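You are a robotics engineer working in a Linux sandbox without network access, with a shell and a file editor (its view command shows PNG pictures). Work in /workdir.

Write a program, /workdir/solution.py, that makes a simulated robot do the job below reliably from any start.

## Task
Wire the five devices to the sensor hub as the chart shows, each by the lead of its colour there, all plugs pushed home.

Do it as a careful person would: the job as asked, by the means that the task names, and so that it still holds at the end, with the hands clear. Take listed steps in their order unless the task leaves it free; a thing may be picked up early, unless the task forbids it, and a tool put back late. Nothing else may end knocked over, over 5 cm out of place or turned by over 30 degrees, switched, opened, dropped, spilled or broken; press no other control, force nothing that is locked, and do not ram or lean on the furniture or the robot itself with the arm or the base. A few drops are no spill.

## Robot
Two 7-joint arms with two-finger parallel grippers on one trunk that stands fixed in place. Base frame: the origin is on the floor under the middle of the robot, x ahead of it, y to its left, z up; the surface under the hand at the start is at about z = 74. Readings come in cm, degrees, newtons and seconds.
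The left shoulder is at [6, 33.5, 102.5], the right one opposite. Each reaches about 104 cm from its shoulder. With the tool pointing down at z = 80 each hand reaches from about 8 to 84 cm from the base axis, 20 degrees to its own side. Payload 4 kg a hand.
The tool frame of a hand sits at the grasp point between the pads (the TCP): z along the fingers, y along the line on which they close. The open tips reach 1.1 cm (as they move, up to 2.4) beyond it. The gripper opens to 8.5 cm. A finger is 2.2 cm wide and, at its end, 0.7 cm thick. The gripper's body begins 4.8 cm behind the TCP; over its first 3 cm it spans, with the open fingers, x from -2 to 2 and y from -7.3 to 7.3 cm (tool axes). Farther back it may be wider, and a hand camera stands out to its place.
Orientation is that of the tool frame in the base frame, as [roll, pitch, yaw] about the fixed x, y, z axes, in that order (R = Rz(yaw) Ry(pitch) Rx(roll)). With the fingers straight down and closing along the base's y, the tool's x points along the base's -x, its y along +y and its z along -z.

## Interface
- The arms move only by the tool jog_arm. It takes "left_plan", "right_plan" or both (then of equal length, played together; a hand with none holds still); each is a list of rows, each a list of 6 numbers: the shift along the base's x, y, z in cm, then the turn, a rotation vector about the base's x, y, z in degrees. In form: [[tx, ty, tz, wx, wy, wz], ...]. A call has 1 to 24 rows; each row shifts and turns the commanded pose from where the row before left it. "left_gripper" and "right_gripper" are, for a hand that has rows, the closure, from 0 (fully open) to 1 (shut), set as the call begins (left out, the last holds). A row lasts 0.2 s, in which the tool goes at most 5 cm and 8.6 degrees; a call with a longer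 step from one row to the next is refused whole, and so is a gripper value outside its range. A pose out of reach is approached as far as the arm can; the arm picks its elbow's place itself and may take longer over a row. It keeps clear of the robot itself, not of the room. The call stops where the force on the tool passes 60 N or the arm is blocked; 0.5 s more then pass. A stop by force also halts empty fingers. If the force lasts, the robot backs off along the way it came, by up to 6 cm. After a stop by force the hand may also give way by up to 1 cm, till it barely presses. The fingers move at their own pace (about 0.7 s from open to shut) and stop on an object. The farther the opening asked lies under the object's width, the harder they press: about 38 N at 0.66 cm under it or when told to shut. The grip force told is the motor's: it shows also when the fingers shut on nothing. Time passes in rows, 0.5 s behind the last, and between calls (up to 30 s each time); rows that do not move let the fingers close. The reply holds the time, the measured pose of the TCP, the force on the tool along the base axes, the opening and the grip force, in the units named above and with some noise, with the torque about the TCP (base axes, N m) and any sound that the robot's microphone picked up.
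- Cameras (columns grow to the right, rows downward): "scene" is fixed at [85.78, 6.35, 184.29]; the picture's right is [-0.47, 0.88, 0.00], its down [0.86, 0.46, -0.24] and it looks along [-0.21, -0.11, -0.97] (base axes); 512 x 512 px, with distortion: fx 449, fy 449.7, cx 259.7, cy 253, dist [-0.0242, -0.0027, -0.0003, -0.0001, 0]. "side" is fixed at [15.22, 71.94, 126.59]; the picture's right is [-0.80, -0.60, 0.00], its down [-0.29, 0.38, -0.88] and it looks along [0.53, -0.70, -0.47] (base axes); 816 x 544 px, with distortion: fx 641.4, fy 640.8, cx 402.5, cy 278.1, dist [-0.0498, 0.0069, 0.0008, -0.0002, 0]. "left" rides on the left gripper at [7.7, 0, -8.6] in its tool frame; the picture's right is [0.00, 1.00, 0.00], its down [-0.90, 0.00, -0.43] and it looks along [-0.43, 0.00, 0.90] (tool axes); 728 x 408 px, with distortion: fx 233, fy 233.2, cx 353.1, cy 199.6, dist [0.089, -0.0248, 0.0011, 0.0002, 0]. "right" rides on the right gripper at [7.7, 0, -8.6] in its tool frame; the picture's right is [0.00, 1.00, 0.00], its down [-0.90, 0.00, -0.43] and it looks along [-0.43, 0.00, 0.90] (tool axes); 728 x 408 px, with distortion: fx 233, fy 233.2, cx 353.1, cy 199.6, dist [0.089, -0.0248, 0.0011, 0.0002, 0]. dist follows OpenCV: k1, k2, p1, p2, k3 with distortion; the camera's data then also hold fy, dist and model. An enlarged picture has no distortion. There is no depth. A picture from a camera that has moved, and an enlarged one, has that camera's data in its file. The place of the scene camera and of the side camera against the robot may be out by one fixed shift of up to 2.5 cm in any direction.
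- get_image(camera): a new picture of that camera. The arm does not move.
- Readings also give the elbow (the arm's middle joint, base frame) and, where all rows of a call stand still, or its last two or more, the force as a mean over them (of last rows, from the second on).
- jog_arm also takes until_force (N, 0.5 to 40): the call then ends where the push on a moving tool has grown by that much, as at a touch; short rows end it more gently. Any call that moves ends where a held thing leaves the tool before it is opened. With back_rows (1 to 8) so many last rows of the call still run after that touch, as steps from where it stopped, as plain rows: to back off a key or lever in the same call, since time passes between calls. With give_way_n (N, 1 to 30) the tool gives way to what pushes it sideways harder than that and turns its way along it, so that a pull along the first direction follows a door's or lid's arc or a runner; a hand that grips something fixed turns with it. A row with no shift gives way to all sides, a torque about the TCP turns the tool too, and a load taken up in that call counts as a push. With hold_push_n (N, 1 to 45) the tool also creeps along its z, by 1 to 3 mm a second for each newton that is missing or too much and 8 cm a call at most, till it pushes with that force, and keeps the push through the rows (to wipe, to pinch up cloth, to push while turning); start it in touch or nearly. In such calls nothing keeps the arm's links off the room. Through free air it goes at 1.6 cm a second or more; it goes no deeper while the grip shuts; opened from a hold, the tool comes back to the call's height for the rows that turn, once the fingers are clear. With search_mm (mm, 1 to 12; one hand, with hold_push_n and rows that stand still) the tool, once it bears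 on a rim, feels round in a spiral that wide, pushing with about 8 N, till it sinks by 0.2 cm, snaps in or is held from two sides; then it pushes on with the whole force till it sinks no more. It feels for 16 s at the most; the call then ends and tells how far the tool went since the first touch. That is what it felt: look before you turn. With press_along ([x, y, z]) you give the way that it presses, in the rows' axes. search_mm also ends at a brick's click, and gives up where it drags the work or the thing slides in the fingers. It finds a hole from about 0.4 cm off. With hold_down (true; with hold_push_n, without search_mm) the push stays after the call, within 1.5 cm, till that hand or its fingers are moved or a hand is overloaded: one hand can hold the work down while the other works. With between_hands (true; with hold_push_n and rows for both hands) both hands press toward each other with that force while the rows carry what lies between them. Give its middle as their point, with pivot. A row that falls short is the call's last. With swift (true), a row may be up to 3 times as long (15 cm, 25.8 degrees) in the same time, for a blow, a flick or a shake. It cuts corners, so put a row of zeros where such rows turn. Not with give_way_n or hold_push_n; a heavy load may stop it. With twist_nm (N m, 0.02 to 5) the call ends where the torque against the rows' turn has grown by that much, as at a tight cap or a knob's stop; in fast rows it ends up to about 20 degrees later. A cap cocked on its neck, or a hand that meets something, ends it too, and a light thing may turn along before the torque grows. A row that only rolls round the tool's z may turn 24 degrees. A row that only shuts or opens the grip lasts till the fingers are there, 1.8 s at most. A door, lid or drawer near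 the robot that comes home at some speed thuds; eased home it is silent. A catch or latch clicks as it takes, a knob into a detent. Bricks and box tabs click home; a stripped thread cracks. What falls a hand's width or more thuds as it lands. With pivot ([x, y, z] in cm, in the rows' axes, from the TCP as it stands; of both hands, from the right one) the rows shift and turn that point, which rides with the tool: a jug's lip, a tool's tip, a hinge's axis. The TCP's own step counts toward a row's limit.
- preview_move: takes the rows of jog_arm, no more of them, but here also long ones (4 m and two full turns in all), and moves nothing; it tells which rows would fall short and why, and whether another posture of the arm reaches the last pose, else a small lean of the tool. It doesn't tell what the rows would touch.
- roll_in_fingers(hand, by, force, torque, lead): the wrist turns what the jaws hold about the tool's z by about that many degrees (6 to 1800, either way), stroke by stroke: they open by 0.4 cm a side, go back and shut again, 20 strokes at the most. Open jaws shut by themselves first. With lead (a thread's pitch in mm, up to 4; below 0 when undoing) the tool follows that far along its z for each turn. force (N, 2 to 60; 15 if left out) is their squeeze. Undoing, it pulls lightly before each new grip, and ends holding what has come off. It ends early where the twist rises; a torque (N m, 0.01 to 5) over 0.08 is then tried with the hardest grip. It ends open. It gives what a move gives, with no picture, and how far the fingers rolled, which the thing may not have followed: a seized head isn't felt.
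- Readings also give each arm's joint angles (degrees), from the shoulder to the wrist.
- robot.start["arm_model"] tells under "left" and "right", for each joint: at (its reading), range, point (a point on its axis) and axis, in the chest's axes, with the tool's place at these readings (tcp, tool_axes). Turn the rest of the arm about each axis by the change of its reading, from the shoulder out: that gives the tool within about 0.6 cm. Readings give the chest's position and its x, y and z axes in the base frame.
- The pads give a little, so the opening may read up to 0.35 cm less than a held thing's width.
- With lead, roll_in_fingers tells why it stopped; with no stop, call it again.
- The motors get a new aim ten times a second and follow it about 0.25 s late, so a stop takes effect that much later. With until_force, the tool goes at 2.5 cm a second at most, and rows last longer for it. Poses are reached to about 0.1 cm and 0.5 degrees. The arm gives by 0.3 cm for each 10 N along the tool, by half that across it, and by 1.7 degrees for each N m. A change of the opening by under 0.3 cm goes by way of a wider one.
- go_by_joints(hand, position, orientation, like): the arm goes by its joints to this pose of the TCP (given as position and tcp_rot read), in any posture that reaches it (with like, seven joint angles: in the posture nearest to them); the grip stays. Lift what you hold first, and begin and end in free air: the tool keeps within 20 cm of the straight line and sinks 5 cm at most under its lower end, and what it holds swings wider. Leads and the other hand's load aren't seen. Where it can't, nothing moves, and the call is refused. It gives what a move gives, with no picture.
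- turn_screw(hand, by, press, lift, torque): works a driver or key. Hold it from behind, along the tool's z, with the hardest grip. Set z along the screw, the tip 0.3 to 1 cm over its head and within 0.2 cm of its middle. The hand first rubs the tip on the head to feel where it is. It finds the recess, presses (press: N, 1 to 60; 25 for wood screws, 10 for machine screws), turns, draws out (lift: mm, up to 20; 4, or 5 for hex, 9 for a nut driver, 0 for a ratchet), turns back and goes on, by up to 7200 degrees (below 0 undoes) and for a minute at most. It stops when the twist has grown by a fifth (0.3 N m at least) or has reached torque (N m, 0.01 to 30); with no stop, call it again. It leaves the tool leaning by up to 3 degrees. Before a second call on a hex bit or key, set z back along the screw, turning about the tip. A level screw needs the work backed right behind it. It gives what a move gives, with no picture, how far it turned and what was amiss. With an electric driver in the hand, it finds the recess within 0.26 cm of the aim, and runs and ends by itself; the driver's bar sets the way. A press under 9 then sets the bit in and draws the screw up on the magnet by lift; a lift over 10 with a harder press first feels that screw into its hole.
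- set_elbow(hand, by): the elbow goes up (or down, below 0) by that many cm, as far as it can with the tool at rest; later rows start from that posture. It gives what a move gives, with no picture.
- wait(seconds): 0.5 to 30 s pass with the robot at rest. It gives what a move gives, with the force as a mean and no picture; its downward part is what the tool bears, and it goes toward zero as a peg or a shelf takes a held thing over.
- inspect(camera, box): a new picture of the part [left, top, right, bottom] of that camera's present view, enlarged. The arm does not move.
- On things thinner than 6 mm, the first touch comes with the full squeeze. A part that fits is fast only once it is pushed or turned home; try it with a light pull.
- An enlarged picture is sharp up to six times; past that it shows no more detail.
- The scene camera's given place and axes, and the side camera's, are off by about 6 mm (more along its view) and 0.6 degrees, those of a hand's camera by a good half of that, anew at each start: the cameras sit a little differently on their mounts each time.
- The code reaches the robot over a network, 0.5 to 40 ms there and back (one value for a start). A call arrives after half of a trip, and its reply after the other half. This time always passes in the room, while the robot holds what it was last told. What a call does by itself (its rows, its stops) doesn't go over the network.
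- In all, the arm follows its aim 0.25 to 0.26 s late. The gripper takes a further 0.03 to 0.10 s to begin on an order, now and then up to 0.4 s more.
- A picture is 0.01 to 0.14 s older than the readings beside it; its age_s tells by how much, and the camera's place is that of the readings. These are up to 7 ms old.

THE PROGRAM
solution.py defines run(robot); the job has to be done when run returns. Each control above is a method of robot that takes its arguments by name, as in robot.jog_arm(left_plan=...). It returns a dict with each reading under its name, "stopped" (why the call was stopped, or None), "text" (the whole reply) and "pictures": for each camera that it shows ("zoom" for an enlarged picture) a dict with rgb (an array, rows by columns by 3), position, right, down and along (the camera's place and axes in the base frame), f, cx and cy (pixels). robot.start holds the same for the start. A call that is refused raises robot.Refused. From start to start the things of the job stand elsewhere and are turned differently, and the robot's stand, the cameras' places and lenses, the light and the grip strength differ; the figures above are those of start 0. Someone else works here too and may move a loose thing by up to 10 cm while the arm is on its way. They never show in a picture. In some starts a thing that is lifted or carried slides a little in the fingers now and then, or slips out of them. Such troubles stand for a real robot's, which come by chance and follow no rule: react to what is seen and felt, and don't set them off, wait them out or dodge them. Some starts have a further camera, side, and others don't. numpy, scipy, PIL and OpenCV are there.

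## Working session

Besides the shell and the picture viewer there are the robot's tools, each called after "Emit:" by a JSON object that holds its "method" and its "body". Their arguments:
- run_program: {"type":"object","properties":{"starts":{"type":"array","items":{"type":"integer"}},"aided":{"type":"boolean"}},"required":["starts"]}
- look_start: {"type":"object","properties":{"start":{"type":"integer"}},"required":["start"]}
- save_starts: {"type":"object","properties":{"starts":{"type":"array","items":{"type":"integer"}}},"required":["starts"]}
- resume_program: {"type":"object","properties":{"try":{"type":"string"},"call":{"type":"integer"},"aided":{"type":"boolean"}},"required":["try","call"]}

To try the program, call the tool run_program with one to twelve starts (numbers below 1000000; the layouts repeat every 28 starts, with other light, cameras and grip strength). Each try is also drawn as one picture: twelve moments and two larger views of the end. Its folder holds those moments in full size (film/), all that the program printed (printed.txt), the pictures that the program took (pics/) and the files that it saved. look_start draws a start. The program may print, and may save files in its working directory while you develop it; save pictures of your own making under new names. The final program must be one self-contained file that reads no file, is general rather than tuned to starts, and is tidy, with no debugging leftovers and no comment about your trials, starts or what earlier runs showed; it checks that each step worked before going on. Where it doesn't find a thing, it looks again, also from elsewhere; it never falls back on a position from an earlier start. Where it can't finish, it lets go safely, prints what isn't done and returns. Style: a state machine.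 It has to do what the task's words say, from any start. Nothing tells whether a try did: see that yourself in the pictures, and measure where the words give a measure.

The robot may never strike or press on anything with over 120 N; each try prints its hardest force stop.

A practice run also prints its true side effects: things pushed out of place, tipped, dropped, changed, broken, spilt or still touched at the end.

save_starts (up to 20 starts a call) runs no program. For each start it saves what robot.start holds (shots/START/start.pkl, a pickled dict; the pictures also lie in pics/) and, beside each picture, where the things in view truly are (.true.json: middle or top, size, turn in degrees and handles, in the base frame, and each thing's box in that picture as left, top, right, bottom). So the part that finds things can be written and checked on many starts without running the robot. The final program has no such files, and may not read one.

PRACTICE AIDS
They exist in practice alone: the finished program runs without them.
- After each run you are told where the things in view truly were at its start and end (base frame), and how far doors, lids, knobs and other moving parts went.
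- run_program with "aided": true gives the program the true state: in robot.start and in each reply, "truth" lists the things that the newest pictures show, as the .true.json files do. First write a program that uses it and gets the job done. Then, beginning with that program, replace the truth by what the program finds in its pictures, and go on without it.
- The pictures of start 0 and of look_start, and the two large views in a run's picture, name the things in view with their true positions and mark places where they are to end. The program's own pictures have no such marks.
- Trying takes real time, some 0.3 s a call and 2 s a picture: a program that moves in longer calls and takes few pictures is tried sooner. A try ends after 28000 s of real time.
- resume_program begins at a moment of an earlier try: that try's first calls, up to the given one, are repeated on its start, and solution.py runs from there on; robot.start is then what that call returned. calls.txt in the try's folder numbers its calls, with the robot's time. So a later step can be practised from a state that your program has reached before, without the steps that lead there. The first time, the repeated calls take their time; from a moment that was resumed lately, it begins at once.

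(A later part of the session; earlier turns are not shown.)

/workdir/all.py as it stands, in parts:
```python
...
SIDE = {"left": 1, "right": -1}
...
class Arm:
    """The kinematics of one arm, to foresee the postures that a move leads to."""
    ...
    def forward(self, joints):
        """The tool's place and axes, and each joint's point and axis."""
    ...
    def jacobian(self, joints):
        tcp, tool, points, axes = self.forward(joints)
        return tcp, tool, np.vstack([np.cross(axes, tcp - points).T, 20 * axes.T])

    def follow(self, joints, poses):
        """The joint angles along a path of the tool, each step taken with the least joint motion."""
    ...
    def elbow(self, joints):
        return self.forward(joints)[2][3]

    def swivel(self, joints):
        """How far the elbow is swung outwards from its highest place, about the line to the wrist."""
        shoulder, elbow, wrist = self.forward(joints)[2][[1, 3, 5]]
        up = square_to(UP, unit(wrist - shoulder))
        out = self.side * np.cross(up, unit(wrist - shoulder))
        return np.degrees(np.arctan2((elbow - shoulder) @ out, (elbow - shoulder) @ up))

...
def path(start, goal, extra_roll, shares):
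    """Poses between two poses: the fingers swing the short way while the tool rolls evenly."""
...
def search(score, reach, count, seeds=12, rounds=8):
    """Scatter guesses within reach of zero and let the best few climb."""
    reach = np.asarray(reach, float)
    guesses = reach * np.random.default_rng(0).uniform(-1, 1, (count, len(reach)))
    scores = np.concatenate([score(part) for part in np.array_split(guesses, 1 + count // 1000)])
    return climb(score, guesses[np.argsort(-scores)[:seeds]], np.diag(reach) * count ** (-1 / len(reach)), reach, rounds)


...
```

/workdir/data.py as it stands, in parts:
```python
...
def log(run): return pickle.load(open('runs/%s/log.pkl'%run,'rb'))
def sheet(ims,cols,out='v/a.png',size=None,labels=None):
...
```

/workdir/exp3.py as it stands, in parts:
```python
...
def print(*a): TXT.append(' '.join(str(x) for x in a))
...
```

```bash
cd /workdir; cat runs/017_start*/log.txt | grep "fit check" | python -c "
import sys,re,numpy as np
R=[]
for l in sys.stdin:
    sc=float(re.search(r'score (\S+)',l).group(1)); mv=[float(v) for v in re.search(r'moved \[(.*?)\]',l).group(1).split()]; R.append((sc,mv[2]))
R=np.array(R); print(len(R))
for lo,hi in((0,.35),(.35,.42),(.42,.5),(.5,.6),(.6,1)):
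    z=R[(R[:,0]>=lo)&(R[:,0]<hi),1]; print(lo,hi,len(z),np.percentile(z,[0,5,50,95,100]).round(2) if len(z) else '')
"; grep -h BOARD runs/017_start*/log.txt | cut -c1-190; grep -B12 -A12 '!!!.*blocked' runs/017_start4/log.txt | cut -c1-200; grep -B8 -A12 '!!!.*blocked' runs/017_start27/log.txt | cut -c1-200
```

```text
156
0 0.35 5 [0.13 0.14 1.3  1.64 1.73]
0.35 0.42 14 [-0.23 -0.23  0.31  1.1   1.13]
0.42 0.5 21 [-0.29 -0.1   0.18  0.3   0.76]
0.5 0.6 78 [-0.33 -0.06  0.22  0.46  0.53]
0.6 1 38 [-0.21 -0.01  0.24  0.43  0.49]
BOARD [52.94 -2.4  78.25] -0.22160244896129946 {'left': array([ 0.08,  0.24,  0.4 , -0.02,  0.04,  0.25]), 'right': array([ 0.07, -0.17, -0.01, -0.29, -0.06,  0.01])} [75.3   4.66 87.75 -0.5
BOARD [47.87 -7.44 78.22] -0.0025578247991267095 {'left': array([ 0.29,  0.25, -0.41,  0.06,  0.25, -0.05]), 'right': array([ 0.03,  0.19, -0.29, -0.16, -0.25, -0.04])} [ 77.83 -11.19  87.66
BOARD [52.85 12.52 78.22] -0.10880197489649467 {'left': array([-0.26,  0.09, -0.01,  0.12, -0.06, -0.1 ]), 'right': array([-0.13, -0.25, -0.12, -0.47,  0.11,  0.11])} [86.62 17.22 87.62 -9.6
BOARD [52.85  7.59 78.31] -0.34720842013622943 {'left': array([ 0.22,  0.06,  0.08,  0.06, -0.03, -0.01]), 'right': array([ 0.13,  0.07, -0.66, -0.26,  0.12,  0.19])} [77.99  9.01 87.66 -8.2
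BOARD [42.82 12.54 78.28] -0.1477600147268459 {'left': array([ 0.11,  0.09,  0.  ,  0.49,  0.11, -0.02]), 'right': array([-0.25, -0.  , -0.2 ,  0.05, -0.07,  0.4 ])} [73.35  9.18 87.5   7.08
BOARD [47.88 -2.44 78.2 ] -0.12192231543185114 {'left': array([ 0.32, -0.17,  0.57,  0.24,  0.4 , -0.13]), 'right': array([ 0.06, -0.26,  0.35,  0.2 , -0.01,  0.03])} [76.85  2.69 87.65 10.7
BOARD [57.83  7.58 78.28] 0.10788118493439429 {'left': array([ 0.41, -0.06,  0.29,  0.02, -0.33,  0.04]), 'right': array([ 0.08, -0.25, -0.43, -0.53, -0.2 , -0.15])} [86.16  8.62 87.77  8.89
BOARD [57.87  2.59 78.23] 0.03523418348885756 {'left': array([ 0.21, -0.26, -0.56, -0.18, -0.13, -0.07]), 'right': array([ 0.05, -0.33,  0.16, -0.11, -0.05, -0.2 ])} [93.65  8.22 87.63  1.38
BOARD [57.77  7.56 78.28] 0.05935443999865999 {'left': array([ 0.02, -0.03,  0.41,  0.26, -0.16,  0.03]), 'right': array([ 0.3 , -0.52, -0.46,  0.06, -0.29, -0.08])} [94.69  9.33 87.66  3.1 
BOARD [52.92  2.54 78.26] 0.051950473440008096 {'left': array([-0.02,  0.27,  0.04,  0.11, -0.09,  0.03]), 'right': array([-0.26,  0.1 ,  0.35,  0.23, -0.01, -0.46])} [88.04 -0.05 87.75 -9.1
BOARD [47.84 -2.47 78.26] -0.12142034240537752 {'left': array([ 0.25, -0.39, -0.22,  0.14, -0.03,  0.17]), 'right': array([-0.26, -0.3 ,  0.  ,  0.25,  0.19,  0.28])} [78.41 -0.3  87.62  8.6
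BOARD [57.79  7.53 78.29] -0.27412564273009277 {'left': array([-0.23,  0.12, -0.18,  0.33, -0.15, -0.01]), 'right': array([ 0.23, -0.32, -1.21, -0.11, -0.05, -0.17])} [ 93.35  12.91  87.7  -
    room 0
93 jog 148.0 pick:896 R [48.32, -29.91, 78.23] op 3.25 q [-17, 43, -32, 109, 35, 38, -37] ey -42 F [0, 0, 0] 
94 jog 149.7 pick:897 R [48.62, -29.85, 76.52] op 3.25 q [-16, 45, -30, 109, 37, 36, -38] ey -42 F [0, -1, 0] 
95 jog 150.7 pick:899>close:1146 R [48.62, -29.85, 76.54] op 1.73 q [-16, 44, -30, 109, 37, 36, -38] ey -42 F [-1, -1, 0] 
96 jog 152.9 pick:901 R [53.47, -29.99, 98.62] op 1.73 q [-22, 31, -42, 84, 21, 73, -22] ey -42 F [0, 0, 0] 
97 jog 156.1 hand_over:909 R [50.3, -22.32, 119.01] op 1.73 q [-28, 26, -52, 59, 1, 98, -20] ey -42 F [0, 0, 0] 
  98 fit hand_over:911>measure:1119 r green score 0.70 col green at [ 51.84 -21.82 117.37] nose [-1.   -0.01  0.  ] moved [ 0.13 -0.17  0.06] err [ 0.04 -0.12  0.07] cpu 1.0
    held tip [-1.25  0.    1.71] nose [-1.  0.  0.]
99 jog 158.3 hand_over:914 L [59.83, 37.64, 102.35] op 4.03 q [-32, 46, -65, 64, 41, 92, 133] ey 50 F [0, 0, 0] 
100 go_ 161.5 hand_over:915 L [47.1, 21.5, 127.44] op 4.03 q [-48, 16, -73, 61, 2, 93, 161] ey 42 F [1, 2, 0] 
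101 set 163.3 hand_over:916 R [50.29, -22.32, 119.0] op 1.73 q [-26, 25, -48, 59, -1, 98, -18] ey -41 F [0, 0, -1] 
102 jog 167.4 hand_over:916 R [46.55, 4.36, 119.75] op 1.73 q [-36, 36, -81, 96, -30, 36, 55] ey -48 F [0, 0, 0] stopped in row 15 (right hand): the arm was blocked (upper arm on some
!!! hand_over: a move was stopped: stopped in row 15 (right hand): the arm was blocked (upper arm on something outside); the commanded pose is now the measured one
103 wai 168.4 recover:1042 
104 jog 169.6 recover:1049 L [45.93, 23.2, 131.88] op 4.03 q [-44, 17, -72, 50, 3, 103, 160] ey 42 F [0, 0, 0] 
105 jog 170.6 recover:1050 L [45.94, 23.21, 131.87] op 4.03 q [-44, 17, -72, 50, 3, 103, 160] ey 42 F [0, 0, 0] 
106 set 172.4 hand_over:909 R [46.54, 4.38, 119.77] op 1.73 q [-34, 29, -70, 96, -45, 42, 67] ey -45 F [0, 0, -1] 
107 jog 176.0 hand_over:909 R [50.02, -22.38, 118.99] op 1.73 q [-21, 21, -35, 61, -8, 97, -13] ey -38 F [0, -1, -1] 
  108 fit hand_over:911>measure:1119 r green score 0.72 col green at [ 51.54 -21.89 117.35] nose [-1.   -0.01  0.01] moved [-0.04 -0.09 -0.04] err [ 0.04 -0.09  0.05] cpu 1.0
    held tip [-1.28  0.    1.68] nose [-1.    0.   -0.01]
109 jog 177.8 hand_over:914 L [45.93, 23.2, 131.87] op 4.03 q [-44, 17, -72, 50, 3, 103, 160] ey 42 F [0, 1, 1] 
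110 go_ 179.4 hand_over:915 L [47.08, 21.47, 127.44] op 4.03 q [-47, 16, -73, 61, 2, 93, 160] ey 42 F [0, 0, 0] 
111 set 180.5 hand_over:916 R [50.02, -22.38, 119.0] op 1.73 q [-21, 21, -35, 61, -8, 97, -13] ey -39 F [0, 0, -1] 
112 jog 184.0 hand_over:916 R [47.31, 4.81, 119.74] op 1.73 q [-34, 31, -71, 98, -49, 39, 73] ey -46 F [0, -1, 0] 
  113 fit hand_over:917>measure:1119 r green score 0.77 col green at [ 48.08   6.86 120.41] nose [-0.38 -0.29 -0.88] moved [ 0.05  0.01 -0.11] err [ 0.08 -0.04 -0.09] cpu 1.0
243 set 405.6 hand_over:909 R [38.69, -15.21, 98.71] op 1.73 q [-12, 20, -52, 103, 17, 66, -36] ey -36 F [0, 0, 0] 
244 jog 408.7 hand_over:909 R [50.19, -17.48, 118.99] op 1.73 q [-22, 26, -52, 59, 2, 95, -26] ey -40 F [0, 0, -1] 
  245 fit hand_over:911>measure:1119 r grey score 0.62 col grey at [ 51.93 -17.02 117.45] nose [-1.    0.01 -0.02] moved [ 0.07 -0.04  0.11] err [ 0.23 -0.12  0.05] cpu 1.1
    held tip [-1.05  0.    1.67] nose [-1.   -0.    0.03]
246 jog 411.0 hand_over:914 L [44.92, 42.48, 102.34] op 4.04 q [-62, 34, -78, 93, 33, 81, 135] ey 54 F [1, 0, 0] 
247 go_ 413.8 hand_over:915 L [47.05, 24.98, 127.51] op 4.04 q [-54, 17, -75, 61, 1, 95, 165] ey 43 F [-1, 1, 0] 
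248 set 415.7 hand_over:916 R [50.15, -17.45, 118.98] op 1.73 q [-20, 25, -48, 59, 0, 95, -24] ey -39 F [0, 0, -1] 
249 jog 419.2 hand_over:916 R [47.12, 2.1, 119.84] op 1.73 q [-30, 26, -68, 86, -24, 53, 30] ey -43 F [0, 0, -1] stopped in row 11 (right hand): the arm was blocked; the commanded pos
!!! hand_over: a move was stopped: stopped in row 11 (right hand): the arm was blocked; the commanded pose is now the measured one
250 wai 420.2 recover:1042 
251 jog 421.6 recover:1049 L [45.92, 26.7, 131.99] op 4.04 q [-50, 18, -74, 50, 3, 105, 164] ey 43 F [0, 0, 0] 
252 jog 422.6 recover:1050 L [45.92, 26.69, 132.0] op 4.04 q [-50, 18, -74, 50, 3, 105, 164] ey 43 F [0, -1, 0] 
253 set 424.3 hand_over:909 R [47.11, 2.1, 119.86] op 1.73 q [-24, 21, -56, 86, -34, 57, 38] ey -40 F [0, 1, 0] 
254 jog 427.4 hand_over:909 R [49.92, -17.44, 118.97] op 1.73 q [-12, 21, -32, 60, -8, 95, -18] ey -37 F [1, 0, 0] 
  255 fit hand_over:911>measure:1119 r grey score 0.62 col grey at [ 51.72 -16.97 117.45] nose [-1.    0.01 -0.02] moved [ 0.05 -0.07 -0.02] err [ 0.32 -0.07  0.05] cpu 1.1
    held tip [-1.    0.    1.66] nose [-1.   -0.    0.03]
256 jog 429.4 hand_over:914 L [45.9, 26.67, 132.01] op 4.04 q [-50, 18, -74, 50, 3, 105, 164] ey 43 F [0, -1, 0] 
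257 go_ 431.1 hand_over:915 L [47.11, 24.96, 127.44] op 4.04 q [-54, 17, -75, 61, 1, 95, 165] ey 43 F [-1, 0, 1] 
258 set 432.3 hand_over:916 R [49.92, -17.44, 118.97] op 1.73 q [-12, 21, -32, 60, -8, 95, -18] ey -37 F [0, 0, -1] 
259 jog 435.8 hand_over:916 R [47.31, 8.18, 119.59] op 1.73 q [-26, 31, -68, 94, -44, 37, 66] ey -43 F [1, -1, -1] 
  260 fit hand_over:917>measure:1119 r grey score 0.67 col grey at [ 48.1   10.25 120.3 ] nose [-0.38 -0.31 -0.87] moved [ 0.01  0.03 -0.27] err [ 0.1   0.05 -0.  ] cpu 1.0
```

```bash
cd /workdir; cat > t_pred.py <<'E'
import sys,re,glob
from data import *
from collections import defaultdict
E=defaultdict(list); W=defaultdict(list)
for d in sorted(glob.glob('runs/%s_start*'%sys.argv[1])):
    k=int(d.split('start')[1])%28; st=pickle.load(open('shots/%d/start.pkl'%k,'rb')); A={h[0].upper():Arm(st,h) for h in SIDE}; last={}
    for l in open(d+'/log.txt'):
        if l.startswith('BOARD'): wall=float(l.split('[')[1].split()[1])-61.5; last['w']=wall
        for m in re.finditer(r'([LR]) \[[^\]]*\] op \S+ q (\[[^\]]*\]) ey (\S+)',l):
            h=m.group(1); q=np.array(eval(m.group(2)),float); a=A[h]; tag=l.split()[3].split('>')[0]
            if h=='R' and 'w' in last: W[tag].append((float(m.group(3))-last['w'],k))
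            if h in last and l.split()[1]=='jog':
                p0=a.forward(last[h])[:2]; p1=a.forward(q)[:2]
                tr=a.follow(last[h],path(p0,p1,0,np.linspace(0,1,20))[0]); e=a.side*(a.elbow(q)[1]-a.elbow(tr[-1])[1]); E[tag,h].append(e)
                if tag.startswith('hand_over') and h=='R' and e>2 and k in(4,27,15): print(k,l.split()[0],last[h],'real',q,'pred',tr[-1].round(),a.elbow(q)[1].round(1),a.elbow(tr[-1])[1].round(1))
            last[h]=q
for k,v in sorted(E.items()):
    if np.abs(v).max()>1.5: print(k,len(v),np.percentile(v,[0,50,100]).round(1))
print({k:(round(min(v)[0],1),min(v)[1]) for k,v in W.items() if min(v)[0]<9.5})
E
python t_pred.py 017
```

```text
('catch:940', 'R') 10 [-23.9  -0.   13.8]
('check:1023', 'L') 34 [-3.1 -0.   5.6]
('check:1023', 'R') 34 [-3.6 -0.1  0.1]
('hand_over:916', 'R') 38 [-1.6  0.1  0.9]
('lay_down:1012', 'R') 1 [-3.4 -3.4 -3.4]
('plug_in:967', 'L') 60 [-1.5  0.   3.1]
('plug_in:967', 'R') 60 [-0.3  0.   1.5]
('plug_in:970', 'L') 24 [-1.6 -0.   0.1]
('plug_in:970', 'R') 36 [-1.8 -0.   0. ]
('plug_in:978', 'L') 60 [-0.2  0.1  2.1]
('plug_in:978', 'R') 60 [-0.3  0.   2.8]
('seek:867', 'L') 94 [-0.5 -0.   3.3]
('seek:867', 'R') 94 [-1. -0.  4.]
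{'seek:867': (8.9, 4), 'plug_in:967': (8.9, 3), 'plug_in:977': (8.9, 0), 'plug_in:978': (8.9, 3), 'pick:882': (8.9, 4), 'hand_over:909': (8.0, 15), 'hand_over:916': (5.0, 27), 'hand_over:927': (5.0, 27), 'hand_over:928': (8.0, 15), 'catch:941': (8.0, 15), 'plug_in:980': (9.0, 27), 'check:1023': (9.0, 27)}
```

```bash
cd /workdir; cat > t_pres.py <<'E'
from data import *
st=pickle.load(open('shots/27/start.pkl','rb')); a=Arm(st,'right')
q0=np.array([-12, 21, -32, 60, -8, 95, -18.]); q1=np.array([-26, 31, -68, 94, -44, 37, 66.])
p0=a.forward(q0)[:2]; p1=a.forward(q1)[:2]
tcp,tool,J=a.jacobian(q0)
for sign in (1,-1):
    q=q0; way=sign*np.linalg.svd(J)[2][-1]
    for i in range(9):
        tr=a.follow(q,path(p0,p1,0,np.linspace(0,1,20))[0])
        print(q.round(),'sw %.1f ez %.1f ey %.1f'%(a.swivel(q),a.elbow(q)[2],a.elbow(q)[1]),'->',tr[-1].round(),'sw %.1f'%a.swivel(tr[-1]),'min ey %.1f'%min(a.elbow(x)[1] for x in tr),'minJ2 %.0f J6 %.0f'%(tr[:,1].min(),tr[:,5].min()))
        f=np.linalg.svd(a.jacobian(q)[2])[2][-1]; way=f*np.sign(f@way); q=a.follow(q+10*way,[(tcp,tool)])[-1]
    print()
E
python t_pres.py; grep -A1 "hand_over:909 R" runs/017_start15/log.txt | grep -v fit | cut -c1-130;  grep "hand_over:916 R" runs/017_start15/log.txt | cut -c1-130
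```

```text
[-12.  21. -32.  60.  -8.  95. -18.] sw 16.3 ez 141.9 ey -36.7 -> [-25.  30. -66.  94. -46.  38.  68.] sw 33.5 min ey -42.6 minJ2 19 J6 38
[ -8.  20. -24.  60. -11.  95. -16.] sw 12.1 ez 142.1 ey -35.5 -> [-20.  25. -55.  94. -56.  44.  74.] sw 24.8 min ey -39.7 minJ2 18 J6 44
[ -3.  19. -16.  60. -14.  96. -13.] sw 8.1 ez 142.3 ey -34.3 -> [-13.  22. -43.  94. -63.  49.  78.] sw 18.0 min ey -37.2 minJ2 16 J6 49
[  2.  19.  -8.  61. -17.  97. -11.] sw 4.4 ez 142.4 ey -33.1 -> [ -6.  19. -32.  95. -67.  53.  80.] sw 12.8 min ey -35.1 minJ2 15 J6 53
[  7.  18.  -0.  61. -20.  97.  -9.] sw 0.7 ez 142.4 ey -32.0 -> [  1.  18. -23.  95. -71.  56.  82.] sw 8.6 min ey -33.5 minJ2 15 J6 56
[ 12.  18.   8.  61. -23.  98.  -7.] sw -2.9 ez 142.4 ey -30.9 -> [  7.  17. -13.  95. -73.  58.  83.] sw 5.1 min ey -32.2 minJ2 14 J6 58
[ 17.  18.  16.  61. -25.  99.  -5.] sw -6.5 ez 142.4 ey -29.7 -> [ 14.  16.  -5.  95. -75.  61.  84.] sw 2.1 min ey -31.1 minJ2 14 J6 61
[ 22.  19.  24.  62. -28. 100.  -3.] sw -10.2 ez 142.3 ey -28.5 -> [ 20.  16.   4.  96. -77.  63.  84.] sw -0.8 min ey -30.0 minJ2 14 J6 63
[ 26.  19.  32.  62. -31. 101.  -1.] sw -14.1 ez 142.1 ey -27.3 -> [ 27.  16.  12.  96. -79.  66.  85.] sw -3.6 min ey -29.0 minJ2 14 J6 66

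[-12.  21. -32.  60.  -8.  95. -18.] sw 16.3 ez 141.9 ey -36.7 -> [-25.  30. -66.  94. -46.  38.  68.] sw 33.5 min ey -42.6 minJ2 19 J6 38
[-16.  22. -40.  60.  -4.  95. -21.] sw 20.8 ez 141.6 ey -38.0 -> [-28.  35. -76.  94. -33.  33.  58.] sw 42.6 min ey -45.2 minJ2 21 J6 33
[-20.  24. -48.  60.  -1.  95. -23.] sw 25.7 ez 141.1 ey -39.3 -> [-29.  40. -83.  94. -19.  30.  47.] sw 50.5 min ey -47.1 minJ2 24 J6 30
[-23.  26. -55.  60.   4.  95. -26.] sw 31.1 ez 140.6 ey -40.7 -> [-30.  45. -88.  94.  -6.  29.  36.] sw 57.2 min ey -48.4 minJ2 26 J6 29
[-25.  28. -63.  59.   8.  95. -30.] sw 36.8 ez 139.9 ey -42.1 -> [-29.  48. -93.  94.   7.  29.  25.] sw 63.1 min ey -49.4 minJ2 28 J6 29
[-27.  31. -70.  59.  13.  95. -33.] sw 43.0 ez 139.0 ey -43.4 -> [-29.  52. -97.  94.  18.  29.  16.] sw 68.6 min ey -50.2 minJ2 31 J6 29
[-28.  33. -77.  59.  18.  96. -37.] sw 49.6 ez 138.0 ey -44.7 -> [ -28.   55. -101.   94.   29.   31.    7.] sw 74.2 min ey -50.9 minJ2 33 J6 31
[-29.  36. -84.  59.  24.  98. -41.] sw 56.5 ez 136.8 ey -45.8 -> [ -27.   58. -105.   94.   39.   34.   -0.] sw 80.1 min ey -51.3 minJ2 36 J6 34
[-29.  39. -91.  59.  29.  99. -44.] sw 63.7 ez 135.4 ey -46.7 -> [ -25.   62. -109.   94.   48.   37.   -7.] sw 86.5 min ey -51.4 minJ2 39 J6 37

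106 jog 163.0 hand_over:909 R [50.05, -17.6, 118.84] op 1.70 q [-14, 22, -34, 60, -8, 95, -18] ey -37 F [0, 0, 0] 
--
175 jog 277.7 hand_over:909 R [49.8, -17.35, 119.07] op 1.74 q [-9, 20, -26, 61, -10, 96, -17] ey -36 F [0, 1, 0] 
--
591 set 748.5 hand_over:909 R [52.58, -8.16, 99.29] op 1.72 q [12, 35, -30, 72, 18, 77, -99] ey -29 F [0, 0, 0] 
592 jog 751.6 hand_over:909 R [50.01, -17.53, 119.01] op 1.72 q [-22, 26, -54, 59, 3, 96, -26] ey -41 F [0, 0, 0] 
110 set 169.5 hand_over:916 R [50.05, -17.6, 118.83] op 1.70 q [-14, 22, -34, 61, -8, 95, -18] ey -37 F [-1, 0, 0] 
111 jog 173.0 hand_over:916 R [47.54, 8.26, 119.77] op 1.70 q [-27, 33, -70, 95, -43, 35, 66] ey -44 F [0, 0, -1] 
179 jog 286.8 hand_over:916 R [47.33, 8.1, 119.7] op 1.74 q [-23, 28, -60, 96, -56, 41, 76] ey -41 F [1, 0, 0] 
596 set 758.7 hand_over:916 R [49.98, -17.52, 119.0] op 1.72 q [-12, 21, -30, 60, -9, 96, -18] ey -37 F [0, 1, 0] 
597 jog 762.2 hand_over:916 R [47.22, 8.33, 119.29] op 1.72 q [-24, 29, -63, 94, -49, 39, 70] ey -42 F [0, 0, -1] 
```

```bash
cd /workdir; awk '$1>=220 && $1<=270 || /candidates/ && n++>2 && n<8' runs/017_start15/log.txt | cut -c1-215 | head -48; echo ...; awk '$1>=562 && $1<=590' runs/017_start15/log.txt | cut -c1-215 | tail -22
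```

```text
    candidates [('r', [46.0, -32.0]), ('r', [65.0, -41.0]), ('r', [50.0, -3.0]), ('r', [66.0, -48.0]), ('r', [52.0, -7.0]), ('l', [60.0, 54.0]), ('l', [65.0, 37.0]), ('l', [50.0, 23.0])]
220 jog 352.3 plug_in:971>insert:1225 R [52.11, 20.76, 83.33] op 1.63 q [35, 67, -59, 75, 96, 72, 79] ey -11 F [-1, 0, -1] 
221 jog 364.7 plug_in:971>insert:1227 R [52.07, 20.57, 81.87] op 1.63 q [35, 67, -55, 79, 100, 68, 71] ey -12 F [2, 0, 1] stopped in row 6 (right hand): it sank and bears again, or is held fro heard: snap
222 jog 365.6 plug_in:975>release:1154 R [52.06, 20.57, 81.85] op 2.63 q [35, 67, -55, 79, 100, 68, 71] ey -12 F [0, 0, -1] 
223 jog 366.9 plug_in:977 R [48.35, 19.79, 86.43] op 2.63 q [36, 62, -58, 83, 96, 72, 70] ey -12 F [0, 0, 0] 
224 jog 368.2 plug_in:978 R [47.21, 19.64, 95.17] op 2.63 q [35, 55, -63, 80, 89, 77, 77] ey -14 F [0, 1, 0] 
225 go_ 372.4 seek:867 R [54.79, -17.55, 102.17] op 2.63 q [-7, 36, -47, 72, 25, 82, 118] ey -37 F [0, 0, 0] 
226 jog 373.7 seek:867 L [54.99, 42.48, 102.19] op 8.51 q [-44, 42, -67, 74, 38, 88, 137] ey 53 F [1, 0, 0] R [54.78, -17.42, 102.3] op 8.49 q [-7, 36, -46, 71, 26, 83, 118] ey -37 F [0, 0, 0] 
    candidates [('r', [65.0, -42.0]), ('l', [65.0, 38.0]), ('l', [61.0, 54.0]), ('r', [50.0, -12.0]), ('r', [55.0, -13.0]), ('r', [65.0, -13.0]), ('l', [60.0, 38.0]), ('l', [50.0, 37.0])]
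  229 fit seek:869>sight:1066 r grey score 0.35 col grey at [ 64.46 -42.17  75.78] nose [-0.52  0.79  0.34] moved [-0.09 -0.06  1.1 ] err [-15.34 -24.07   1.08] cpu 0.9
  230 fit seek:869>sight:1066 l grey score 0.36 col grey at [65.41 36.61 75.04] nose [-0.15 -0.96  0.25] moved [ 0.27 -1.11 -0.38] err [14.61 42.01 -0.46] cpu 1.0
  231 fit seek:869>sight:1066 l grey score 0.46 col orange at [61.92 53.04 74.65] nose [-0.97  0.23 -0.03] moved [ 0.99 -0.46 -0.02] err [11.12 58.44 -0.85] cpu 1.1
  232 fit seek:869>sight:1066 r grey score 0.26 col grey at [ 48.9  -12.48  73.93] nose [-1.    0.01  0.04] moved [-1.05 -0.16 -1.49] err [-1.9  -7.08 -1.57] cpu 1.0
  233 fit seek:869>sight:1066 r grey score 0.27 col grey at [ 56.09 -12.77  76.87] nose [ 0.94 -0.09 -0.34] moved [ 0.65 -0.05  1.45] err [ 5.29 -7.37  1.37] cpu 1.1
  234 fit seek:869>sight:1066 r grey score 0.35 col grey at [ 64.44 -12.68  76.76] nose [ 0.94 -0.   -0.33] moved [-0.79 -0.14  1.34] err [13.64 -7.28  1.26] cpu 0.9
  235 fit seek:869>sight:1066 l grey score 0.26 col grey at [58.42 37.72 75.7 ] nose [ 0.94 -0.01 -0.34] moved [-1.23 -0.01  0.27] err [ 7.62 43.12  0.2 ] cpu 0.9
  236 fit seek:869>sight:1066 l grey score 0.23 col grey at [51.22 37.73 76.13] nose [-1.   -0.03 -0.01] moved [1.16 0.76 0.71] err [ 0.42 43.13  0.63] cpu 0.9
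237 jog 383.8 seek:867 L [52.84, 24.46, 102.57] op 8.51 q [-25, 38, -66, 78, 35, 85, 116] ey 45 F [0, 0, 1] R [53.07, 0.5, 101.89] op 8.49 q [18, 45, -42, 54, 28, 90, 104] ey -24 F [0, 0, 0] 
    candidates [('r', [62.0, -24.0]), ('l', [65.0, 37.0]), ('l', [62.0, 50.0]), ('r', [49.0, -12.0]), ('l', [65.0, 18.0]), ('l', [62.0, 17.0]), ('r', [56.0, -12.0]), ('l', [50.0, 37.0])]
  240 fit seek:869>sight:1066 r grey score 0.35 col grey at [ 62.24 -23.92  75.71] nose [-0.5   0.79  0.34] moved [-0.15 -0.22  1.03] err [-17.56  -5.82   1.01] cpu 1.1
  241 fit seek:869>sight:1066 l grey score 0.38 col grey at [64.56 36.58 76.65] nose [ 0.95  0.12 -0.28] moved [-0.54 -0.77  1.23] err [13.76 41.98  1.15] cpu 1.0
  242 fit seek:869>sight:1066 l grey score 0.36 col grey at [62.3  51.77 74.25] nose [ 0.45  0.85 -0.29] moved [ 0.58  1.48 -0.43] err [11.5  57.17 -1.25] cpu 0.9
  243 fit seek:869>sight:1066 r grey score 0.34 col grey at [ 49.06 -12.85  74.07] nose [-0.93 -0.16 -0.34] moved [-0.27 -0.71 -1.36] err [-1.74 -7.45 -1.43] cpu 0.9
  244 fit seek:869>sight:1066 l grey score 0.41 col grey at [64.54 18.03 76.41] nose [ 0.85 -0.41 -0.34] moved [-0.72  0.08  0.99] err [13.74 23.43  0.91] cpu 1.0
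  245 fit seek:869>sight:1066 l grey score 0.35 col grey at [63.22 16.48 75.65] nose [ 0.89 -0.34 -0.31] moved [ 1.1  -0.3   0.23] err [12.42 21.88  0.15] cpu 0.9
  246 fit seek:869>sight:1066 r grey score 0.33 col grey at [ 56.39 -11.59  76.74] nose [ 0.34 -0.88 -0.34] moved [0.4  0.75 1.32] err [ 5.59 -6.19  1.24] cpu 1.2
  247 fit seek:869>sight:1066 l grey score 0.29 col grey at [48.81 36.75 76.35] nose [-1.    0.   -0.07] moved [-1.21 -0.24  0.93] err [-1.99 42.15  0.85] cpu 0.9
248 jog 394.3 seek:867 L [58.92, 42.46, 104.25] op 8.51 q [-47, 33, -68, 86, 46, 68, 129] ey 50 F [0, 0, 0] R [58.8, -17.73, 104.42] op 8.49 q [0, 29, -40, 79, 37, 71, 110] ey -33 F [0, 0, 0] 
    candidates [('r', [55.0, -13.0]), ('l', [55.0, 38.0]), ('l', [65.0, 35.0]), ('l', [61.0, 54.0]), ('l', [65.0, 38.0]), ('l', [65.0, 28.0]), ('r', [65.0, -13.0]), ('l', [56.0, 35.0])]
  251 fit seek:869>sight:1066 r grey score 0.29 col grey at [ 56.17 -13.1   75.48] nose [-0.9  -0.33 -0.29] moved [ 0.89 -0.59  0.05] err [ 5.37 -7.7  -0.02] cpu 1.1
  252 fit seek:869>sight:1066 l grey score 0.23 col grey at [56.17 37.71 76.74] nose [-0.98 -0.01  0.2 ] moved [ 0.98 -0.01  1.32] err [ 5.37 43.11  1.24] cpu 1.2
  253 fit seek:869>sight:1066 l grey score 0.36 col grey at [64.9  34.41 76.13] nose [-0.12 -0.98  0.16] moved [-0.27 -0.94  0.71] err [14.1  39.81  0.63] cpu 1.0
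  254 fit seek:869>sight:1066 l grey score 0.46 col orange at [61.97 53.1  74.61] nose [-0.96  0.25 -0.08] moved [ 1.04 -0.4  -0.06] err [11.17 58.5  -0.89] cpu 1.0
  255 fit seek:869>sight:1066 l grey score 0.38 col grey at [65.83 38.13 74.06] nose [-0.02  1.    0.03] moved [ 0.47  0.43 -1.37] err [15.03 43.53 -1.44] cpu 1.2
  256 fit seek:869>sight:1066 l grey score 0.50 col grey at [65.52 29.15 74.72] nose [-0.05  1.    0.01] moved [ 0.37  0.66 -0.7 ] err [14.72 34.55 -0.78] cpu 1.2
  257 fit seek:869>sight:1066 r grey score 0.36 col grey at [ 64.52 -12.6   76.78] nose [ 0.94  0.02 -0.34] moved [-0.74 -0.07  1.35] err [13.72 -7.2   1.28] cpu 1.1
  258 fit seek:869>sight:1066 l grey score 0.27 col grey at [56.15 35.67 76.89] nose [-0.02  1.    0.02] moved [-0.21  0.89  1.47] err [ 5.35 41.07  1.39] cpu 1.2
259 jog 405.4 seek:867 L [49.94, 34.62, 97.87] op 8.51 q [-42, 37, -68, 92, 36, 75, 124] ey 50 F [0, 0, 0] R [49.55, -9.26, 98.19] op 8.49 q [4, 35, -44, 80, 25, 75, 106] ey -32 F [0, 0, -1] 
  262 fit seek:869>sight:1066 r grey score 0.35 col grey at [ 58.04 -31.95  74.53] nose [-0.51  0.79  0.34] moved [ 0.46 -1.06 -0.15] err [-21.76 -13.85  -0.17] cpu 1.0
  263 fit seek:869>sight:1066 l grey score 0.38 col grey at [57.86 59.17 73.62] nose [ 0.44  0.84 -0.32] moved [ 0.92  2.06 -1.06] err [ 7.06 64.57 -1.88] cpu 1.1
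  264 fit seek:869>sight:1066 r grey score 0.34 col grey at [ 48.93 -12.64  73.99] nose [-0.99  0.01 -0.12] moved [-0.3  -0.12 -1.43] err [-1.87 -7.24 -1.51] cpu 1.2
  265 fit seek:869>sight:1066 l grey score 0.37 col grey at [64.54 35.62 76.37] nose [ 0.94 -0.02  0.34] moved [-0.43 -0.35  0.95] err [13.74 41.02  0.87] cpu 1.0
  266 fit seek:869>sight:1066 l grey score 0.44 col orange at [61.87 52.96 74.83] nose [-0.98  0.2  -0.  ] moved [ 0.94 -0.34  0.15] err [11.07 58.36 -0.67] cpu 1.0
  267 fit seek:869>sight:1066 l grey score 0.39 col grey at [58.24 59.9  75.28] nose [ 0.45  0.85 -0.28] moved [0.1  0.19 0.6 ] err [ 7.44 65.3  -0.22] cpu 1.0
  268 fit seek:869>sight:1066 l grey score 0.39 col grey at [65.5  29.66 75.02] nose [ 0.95 -0.02  0.31] moved [ 0.54  0.13 -0.4 ] err [14.7  35.06 -0.48] cpu 1.0
  269 fit seek:869>sight:1066 r grey score 0.37 col grey at [ 64.3  -11.08  76.46] nose [ 0.99 -0.   -0.13] moved [-0.56  0.88  1.04] err [13.5  -5.68  0.96] cpu 0.9
270 wai 415.2 recover:1042 
...
567 jog 707.5 recover:1049 R [50.04, -9.35, 103.25] op 8.49 q [6, 33, -41, 73, 21, 82, 110] ey -32 F [0, -1, 0] 
568 jog 708.4 recover:1050 R [50.05, -9.38, 103.22] op 8.49 q [6, 33, -41, 73, 21, 82, 110] ey -32 F [0, 0, 0] 
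569 jog 710.0 seek:867 L [55.11, 42.66, 102.47] op 8.51 q [-44, 42, -66, 73, 37, 88, 138] ey 53 F [0, -1, 0] R [54.72, -17.68, 102.23] op 8.49 q [-5, 34, -41, 72, 22, 82, 121] ey -36 F [1, 0, 1] 
  572 fit seek:869>sight:1066 r grey score 0.35 col grey at [ 64.21 -42.22  75.72] nose [-0.52  0.79  0.34] moved [-0.14 -0.11  1.05] err [-15.59 -24.12   1.02] cpu 0.9
  573 fit seek:869>sight:1066 l grey score 0.34 col grey at [65.34 36.62 75.22] nose [-0.15 -0.96  0.25] moved [ 0.19 -1.1  -0.2 ] err [14.54 42.02 -0.28] cpu 0.9
  574 fit seek:869>sight:1066 l grey score 0.45 col orange at [61.94 53.04 74.66] nose [-0.97  0.22 -0.03] moved [ 1.01 -0.46 -0.01] err [11.14 58.44 -0.84] cpu 1.0
  575 fit seek:869>sight:1066 r grey score 0.27 col grey at [ 48.88 -12.48  73.94] nose [-1.    0.    0.04] moved [-1.07 -0.16 -1.48] err [-1.92 -7.08 -1.56] cpu 0.9
  576 fit seek:869>sight:1066 r grey score 0.28 col grey at [ 54.97 -12.66  73.96] nose [-0.93  0.1   0.34] moved [-0.27  0.07 -1.46] err [ 4.17 -7.26 -1.54] cpu 0.9
  577 fit seek:869>sight:1066 r grey score 0.35 col grey at [ 64.43 -12.7   76.77] nose [ 0.95 -0.   -0.32] moved [-0.61 -0.15  1.34] err [13.63 -7.3   1.27] cpu 1.0
  578 fit seek:869>sight:1066 l grey score 0.22 col grey at [51.26 37.71 75.49] nose [-1.   -0.03  0.01] moved [1.2  0.74 0.06] err [ 0.46 43.11 -0.01] cpu 1.0
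  579 fit seek:869>sight:1066 r grey score 0.68 col grey at [50.76 -5.4  75.73] nose [-0.52  0.86 -0.03] moved [0.01 0.46 0.31] err [-0.04  0.    0.23] cpu 1.0
580 jog 719.9 pick:881>rest:1157 L [54.83, 42.39, 102.12] op 8.51 q [-44, 41, -66, 75, 37, 86, 137] ey 53 F [0, 0, -1] 
581 jog 721.2 pick:882 R [54.72, -17.7, 102.22] op 3.20 q [-5, 34, -41, 72, 22, 82, 121] ey -36 F [0, 0, 0] 
582 go_ 734.7 pick:884 R [49.93, -3.88, 101.02] op 3.20 q [2, 52, -78, 69, 51, 95, -127] ey -33 F [0, 0, 1] 
583 jog 736.2 pick:885 R [49.85, -4.25, 86.09] op 3.20 q [-1, 62, -74, 84, 60, 78, -135] ey -34 F [0, 0, 0] 
  584 fit pick:886>lying:1096 r grey score 0.70 col grey at [50.86 -5.41 75.68] nose [-0.53  0.85 -0.03] moved [ 0.08 -0.07  0.2 ] err [ 0.06 -0.01  0.18] cpu 1.0
585 jog 738.4 pick:888 R [49.95, -3.7, 80.52] op 3.20 q [1, 66, -70, 86, 64, 74, -137] ey -33 F [0, 0, 0] 
  586 fit pick:889>lying:1096 r grey score 0.71 col grey at [50.87 -5.42 75.66] nose [-0.53  0.85 -0.03] moved [ 0.04 -0.07  0.19] err [ 0.07 -0.02  0.16] cpu 1.0
587 jog 740.6 pick:896 R [49.96, -3.95, 78.78] op 3.20 q [1, 68, -69, 87, 65, 72, -137] ey -33 F [0, 0, 0] 
588 jog 742.2 pick:897 R [49.93, -3.93, 77.18] op 3.20 q [1, 68, -67, 88, 66, 70, -138] ey -33 F [0, -1, -1] 
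589 jog 743.5 pick:899>close:1146 R [49.94, -3.92, 77.28] op 1.72 q [1, 68, -67, 88, 66, 70, -138] ey -33 F [-1, 0, 0] 
590 jog 745.6 pick:901 R [52.57, -8.19, 99.3] op 1.72 q [-4, 53, -79, 71, 52, 93, -122] ey -37 F [-1, 0, -1] 
```

```bash
cd /workdir; cat >> data.py <<'E'
def pic(g):
    p=dict(g['pic'])
    if 'jpg' in p: p['rgb']=cv2.imdecode(p['jpg'],1)[...,::-1].copy()
    return p
def byn(run): return {g['n']:g for g in log(run)}
E
python - <<'E'
from data import *
G=byn('017_start15')
sheet([pic(G[n])['rgb'] for n in (228,239,256,579)],2,labels=[228,239,256,579])
E
```

```text
(no output)
```

View /workdir/v/a.png

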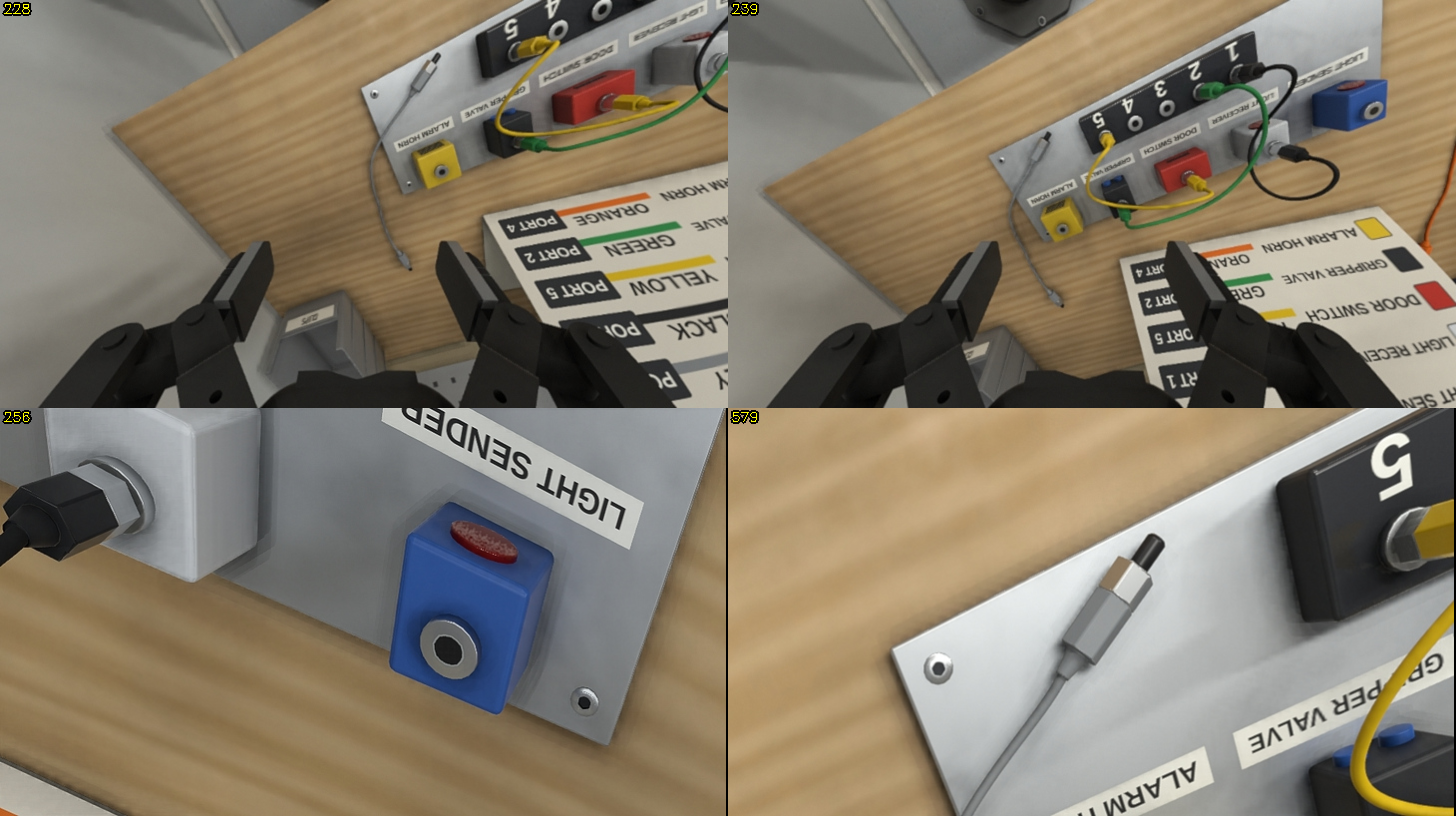

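```bash
cd /workdir; awk '$1>=22 && $1<=58' runs/017_start0/log.txt | cut -c1-190 | head -42; for d in runs/017_start*; do echo $d $(grep -A1 "fit.*measure" $d/log.txt | grep "held tip" | awk '{gsub(/[\[\]]/," "); printf "%.1f,%.1f ",$3,$5}'); done | cut -c10-330
```

```text
  23 fit seek:869>sight:1066 l yellow score 0.40 col yellow at [44.09 29.57 74.04] nose [-0.99 -0.03  0.13] moved [-0.77  0.14 -0.66] err [ 0.99  0.27 -0.66] cpu 1.0
  24 fit seek:869>sight:1066 l yellow score 0.75 col yellow at [77.73 31.13 74.95] nose [ 1.    0.05 -0.01] moved [ 0.05 -0.18  0.25] err [-0.07  0.03  0.25] cpu 1.0
  25 fit seek:869>sight:1066 l yellow score 0.23 col yellow at [63.04 29.89 76.08] nose [ 0.92  0.18 -0.34] moved [ 0.37 -0.67  1.38] err [-14.76  -1.21   1.38] cpu 0.9
  26 fit seek:869>sight:1066 l yellow score 0.16 col yellow at [48.59 29.1  73.21] nose [-0.91 -0.25  0.34] moved [-0.88 -0.52 -1.49] err [ 5.49 -0.2  -1.49] cpu 0.9
  27 fit seek:869>sight:1066 l yellow score 0.21 col yellow at [54.82 30.04 75.86] nose [-0.94 -0.07  0.34] moved [0.96 0.44 1.16] err [11.72  0.74  1.16] cpu 0.9
  28 fit seek:869>sight:1066 l yellow score 0.21 col yellow at [52.94 30.33 73.5 ] nose [-0.94 -0.03  0.34] moved [ 1.28  0.73 -1.2 ] err [ 9.84  1.03 -1.2 ] cpu 1.0
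  29 fit seek:869>sight:1066 l yellow score 0.21 col yellow at [56.97 30.24 75.33] nose [-0.93 -0.13  0.34] moved [0.9  0.66 0.63] err [13.87  0.94  0.63] cpu 0.9
  30 fit seek:869>sight:1066 l yellow score 0.23 col yellow at [61.2  30.88 75.52] nose [-0.92 -0.19  0.34] moved [0.93 0.71 0.82] err [-16.6   -0.22   0.82] cpu 1.0
31 jog 32.3 seek:867 L [52.94, 9.31, 102.38] op 8.53 q [12, 34, -26, 68, 14, 82, 118] ey 29 F [0, 1, 0] R [52.83, -14.51, 102.22] op 8.54 q [-7, 38, -56, 73, 31, 84, 110] ey -37 F [0, 1, -1]
  34 fit seek:869>sight:1066 l yellow score 0.76 col yellow at [43.18 29.48 74.7 ] nose [-1.   -0.06  0.01] moved [-0.68  0.25 -0.  ] err [ 0.08  0.18 -0.  ] cpu 1.0
35 jog 36.2 pick:881>rest:1157 R [54.94, -32.51, 102.33] op 8.54 q [-31, 37, -58, 76, 31, 84, 129] ey -47 F [0, 0, 0] 
36 jog 37.5 pick:882 L [52.95, 9.32, 102.4] op 3.16 q [12, 34, -26, 68, 14, 82, 118] ey 29 F [0, 0, -1] 
37 go_ 45.8 pick:884 L [44.98, 29.39, 101.06] op 3.16 q [-32, 20, -50, 96, 16, 71, -26] ey 41 F [-1, 0, 1] 
38 jog 47.4 pick:885 L [41.75, 29.5, 85.54] op 3.16 q [-26, 30, -42, 118, 29, 43, -39] ey 43 F [0, 0, 0] 
  39 fit pick:886>lying:1096 l yellow score 0.77 col yellow at [43.07 29.16 74.78] nose [-1.   -0.05  0.01] moved [-0.11 -0.32  0.08] err [-0.03 -0.14  0.08] cpu 1.0
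40 jog 49.5 pick:888 L [41.27, 29.1, 79.29] op 3.16 q [-18, 36, -34, 122, 37, 33, -46] ey 41 F [1, 0, 0] 
  41 fit pick:889>lying:1096 l yellow score 0.78 col yellow at [43.07 29.17 74.77] nose [-1.   -0.05 -0.  ] moved [0.02 0.01 0.07] err [-0.03 -0.13  0.07] cpu 1.0
42 jog 51.5 pick:896 L [41.46, 29.04, 78.11] op 3.16 q [-16, 38, -31, 122, 39, 30, -48] ey 41 F [1, 0, 0] 
43 jog 53.2 pick:897 L [41.21, 28.97, 76.59] op 3.16 q [-15, 39, -29, 123, 41, 27, -49] ey 40 F [0, 0, 0] 
44 jog 54.4 pick:899>close:1146 L [41.23, 28.96, 76.61] op 1.71 q [-14, 39, -29, 123, 41, 27, -49] ey 40 F [0, 0, 0] 
45 jog 56.4 pick:901 L [45.7, 29.16, 96.13] op 0.00 q [-30, 24, -49, 102, 20, 63, -28] ey 42 F [0, 0, 0] stopped in row 8 (left hand): the held thing left the tool; the comman
46 wai 57.4 recover:1042 
47 jog 58.6 recover:1045>release:1154 L [45.68, 29.25, 96.02] op 2.81 q [-30, 24, -49, 102, 20, 63, -28] ey 42 F [0, 1, 0] 
48 jog 59.9 recover:1049 L [45.6, 29.22, 101.06] op 2.81 q [-31, 21, -50, 96, 17, 71, -25] ey 41 F [1, 0, 1] 
49 jog 60.9 recover:1050 L [45.6, 29.21, 101.03] op 2.81 q [-31, 21, -50, 96, 17, 71, -25] ey 41 F [0, 0, 0] 
50 jog 62.0 recover:1049 R [55.0, -32.38, 107.38] op 8.54 q [-29, 35, -59, 68, 30, 92, 132] ey -46 F [0, 1, 1] 
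51 jog 63.0 recover:1050 R [55.0, -32.38, 107.35] op 8.54 q [-29, 35, -59, 68, 30, 92, 132] ey -45 F [0, 0, 0] 
52 jog 67.8 seek:867 L [55.14, 27.56, 102.14] op 8.46 q [-30, 50, -83, 74, 50, 95, 111] ey 50 F [0, 0, 0] R [54.8, -32.48, 102.2] op 8.54 q [-31, 37, -58, 76, 31, 83, 130] ey -46 F [0, 1, 0]
  55 fit seek:869>sight:1066 l yellow score 0.39 col yellow at [44.34 29.45 73.96] nose [-0.99 -0.04  0.11] moved [-0.72  0.22 -0.74] err [ 1.04  0.35 -0.74] cpu 1.0
  56 fit seek:869>sight:1066 l yellow score 0.23 col yellow at [63.65 31.47 73.37] nose [-0.92 -0.2   0.34] moved [ 0.78  0.91 -1.33] err [-14.35   0.27  -1.33] cpu 0.9
  57 fit seek:869>sight:1066 l yellow score 0.76 col yellow at [77.95 31.15 74.97] nose [ 1.    0.05 -0.01] moved [0.07 0.05 0.27] err [-0.05 -0.05  0.27] cpu 0.9
  58 fit seek:869>sight:1066 l yellow score 0.18 col yellow at [48.26 30.07 75.39] nose [-0.94 -0.04  0.34] moved [-1.21  0.46  0.69] err [4.96 0.97 0.69] cpu 0.9
start0 -1.1,1.7 -1.1,1.6 -1.2,1.8 -1.3,1.9 -1.2,1.9 -1.1,1.8 -1.2,1.9 -1.3,1.9 -1.0,1.8 -1.0,1.9
start1 -1.1,1.8 -1.1,1.8 -1.1,1.7 -1.2,1.8 -1.0,2.0 -1.1,1.9 -1.1,1.8 -1.3,1.9 -1.1,1.7 -1.1,1.7
start15 -1.1,1.9 -1.0,1.9 -1.3,1.8 -1.4,1.8 -1.2,2.0 -1.2,2.0 -0.8,1.6 -1.0,1.8 -1.1,1.7 -1.1,1.7
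start2 -1.1,1.8 -1.1,1.7 -1.1,1.7 -1.2,1.8 -1.1,2.0 -1.1,1.9 -0.9,1.7 -1.1,1.9 -1.3,1.7 -1.3,1.7
start27 -1.3,1.8 -1.1,1.8 -1.0,1.5 -1.2,1.6 -1.1,1.9 -1.2,1.8 -1.1,1.7 -1.0,1.7 -1.2,1.8 -1.1,1.7 -1.0,1.8
start3 -1.2,1.7 -1.1,1.7 -1.2,1.8 -1.3,1.9 -1.0,1.9 -1.0,1.9 -1.5,2.0 -1.6,2.1 -1.0,1.7 -1.0,1.8
start4 -1.2,1.7 -1.2,1.8 -1.2,1.7 -1.3,1.7 -1.4,1.7 -1.1,1.9 -1.2,1.8 -1.0,1.5 -1.1,1.6 -1.1,1.8 -1.1,1.9
start5 -1.1,1.7 -1.2,1.8 -1.0,1.7 -1.1,1.8 -1.1,1.8 -1.1,1.8 -1.0,1.6 -1.1,1.7 -1.1,1.7 -1.1,1.8
start6 -1.2,1.8 -1.1,1.8 -1.2,1.7 -1.3,1.8 -1.2,1.9 -1.3,1.9 -0.9,1.6 -1.1,1.9 -1.1,1.8 -1.1,1.8
start7 -1.1,1.8 -1.1,1.8 -1.1,1.8 -1.2,1.8 -1.2,1.9 -1.3,1.9 -1.1,1.6 -1.2,1.6 -1.1,1.7 -1.1,1.8
start8 -1.1,1.8 -1.0,1.8 -1.1,1.7 -1.2,1.8 -1.0,1.7 -1.0,1.7 -0.9,1.6 -1.0,1.7 -1.1,1.8 -1.0,1.8
start9 -1.1,1.8 -1.1,1.8 -1.1,1.7 -1.1,1.8 -1.2,1.7 -1.2,1.6 -1.0,1.6 -1.2,1.8 -1.1,1.7 -1.1,1.7
```

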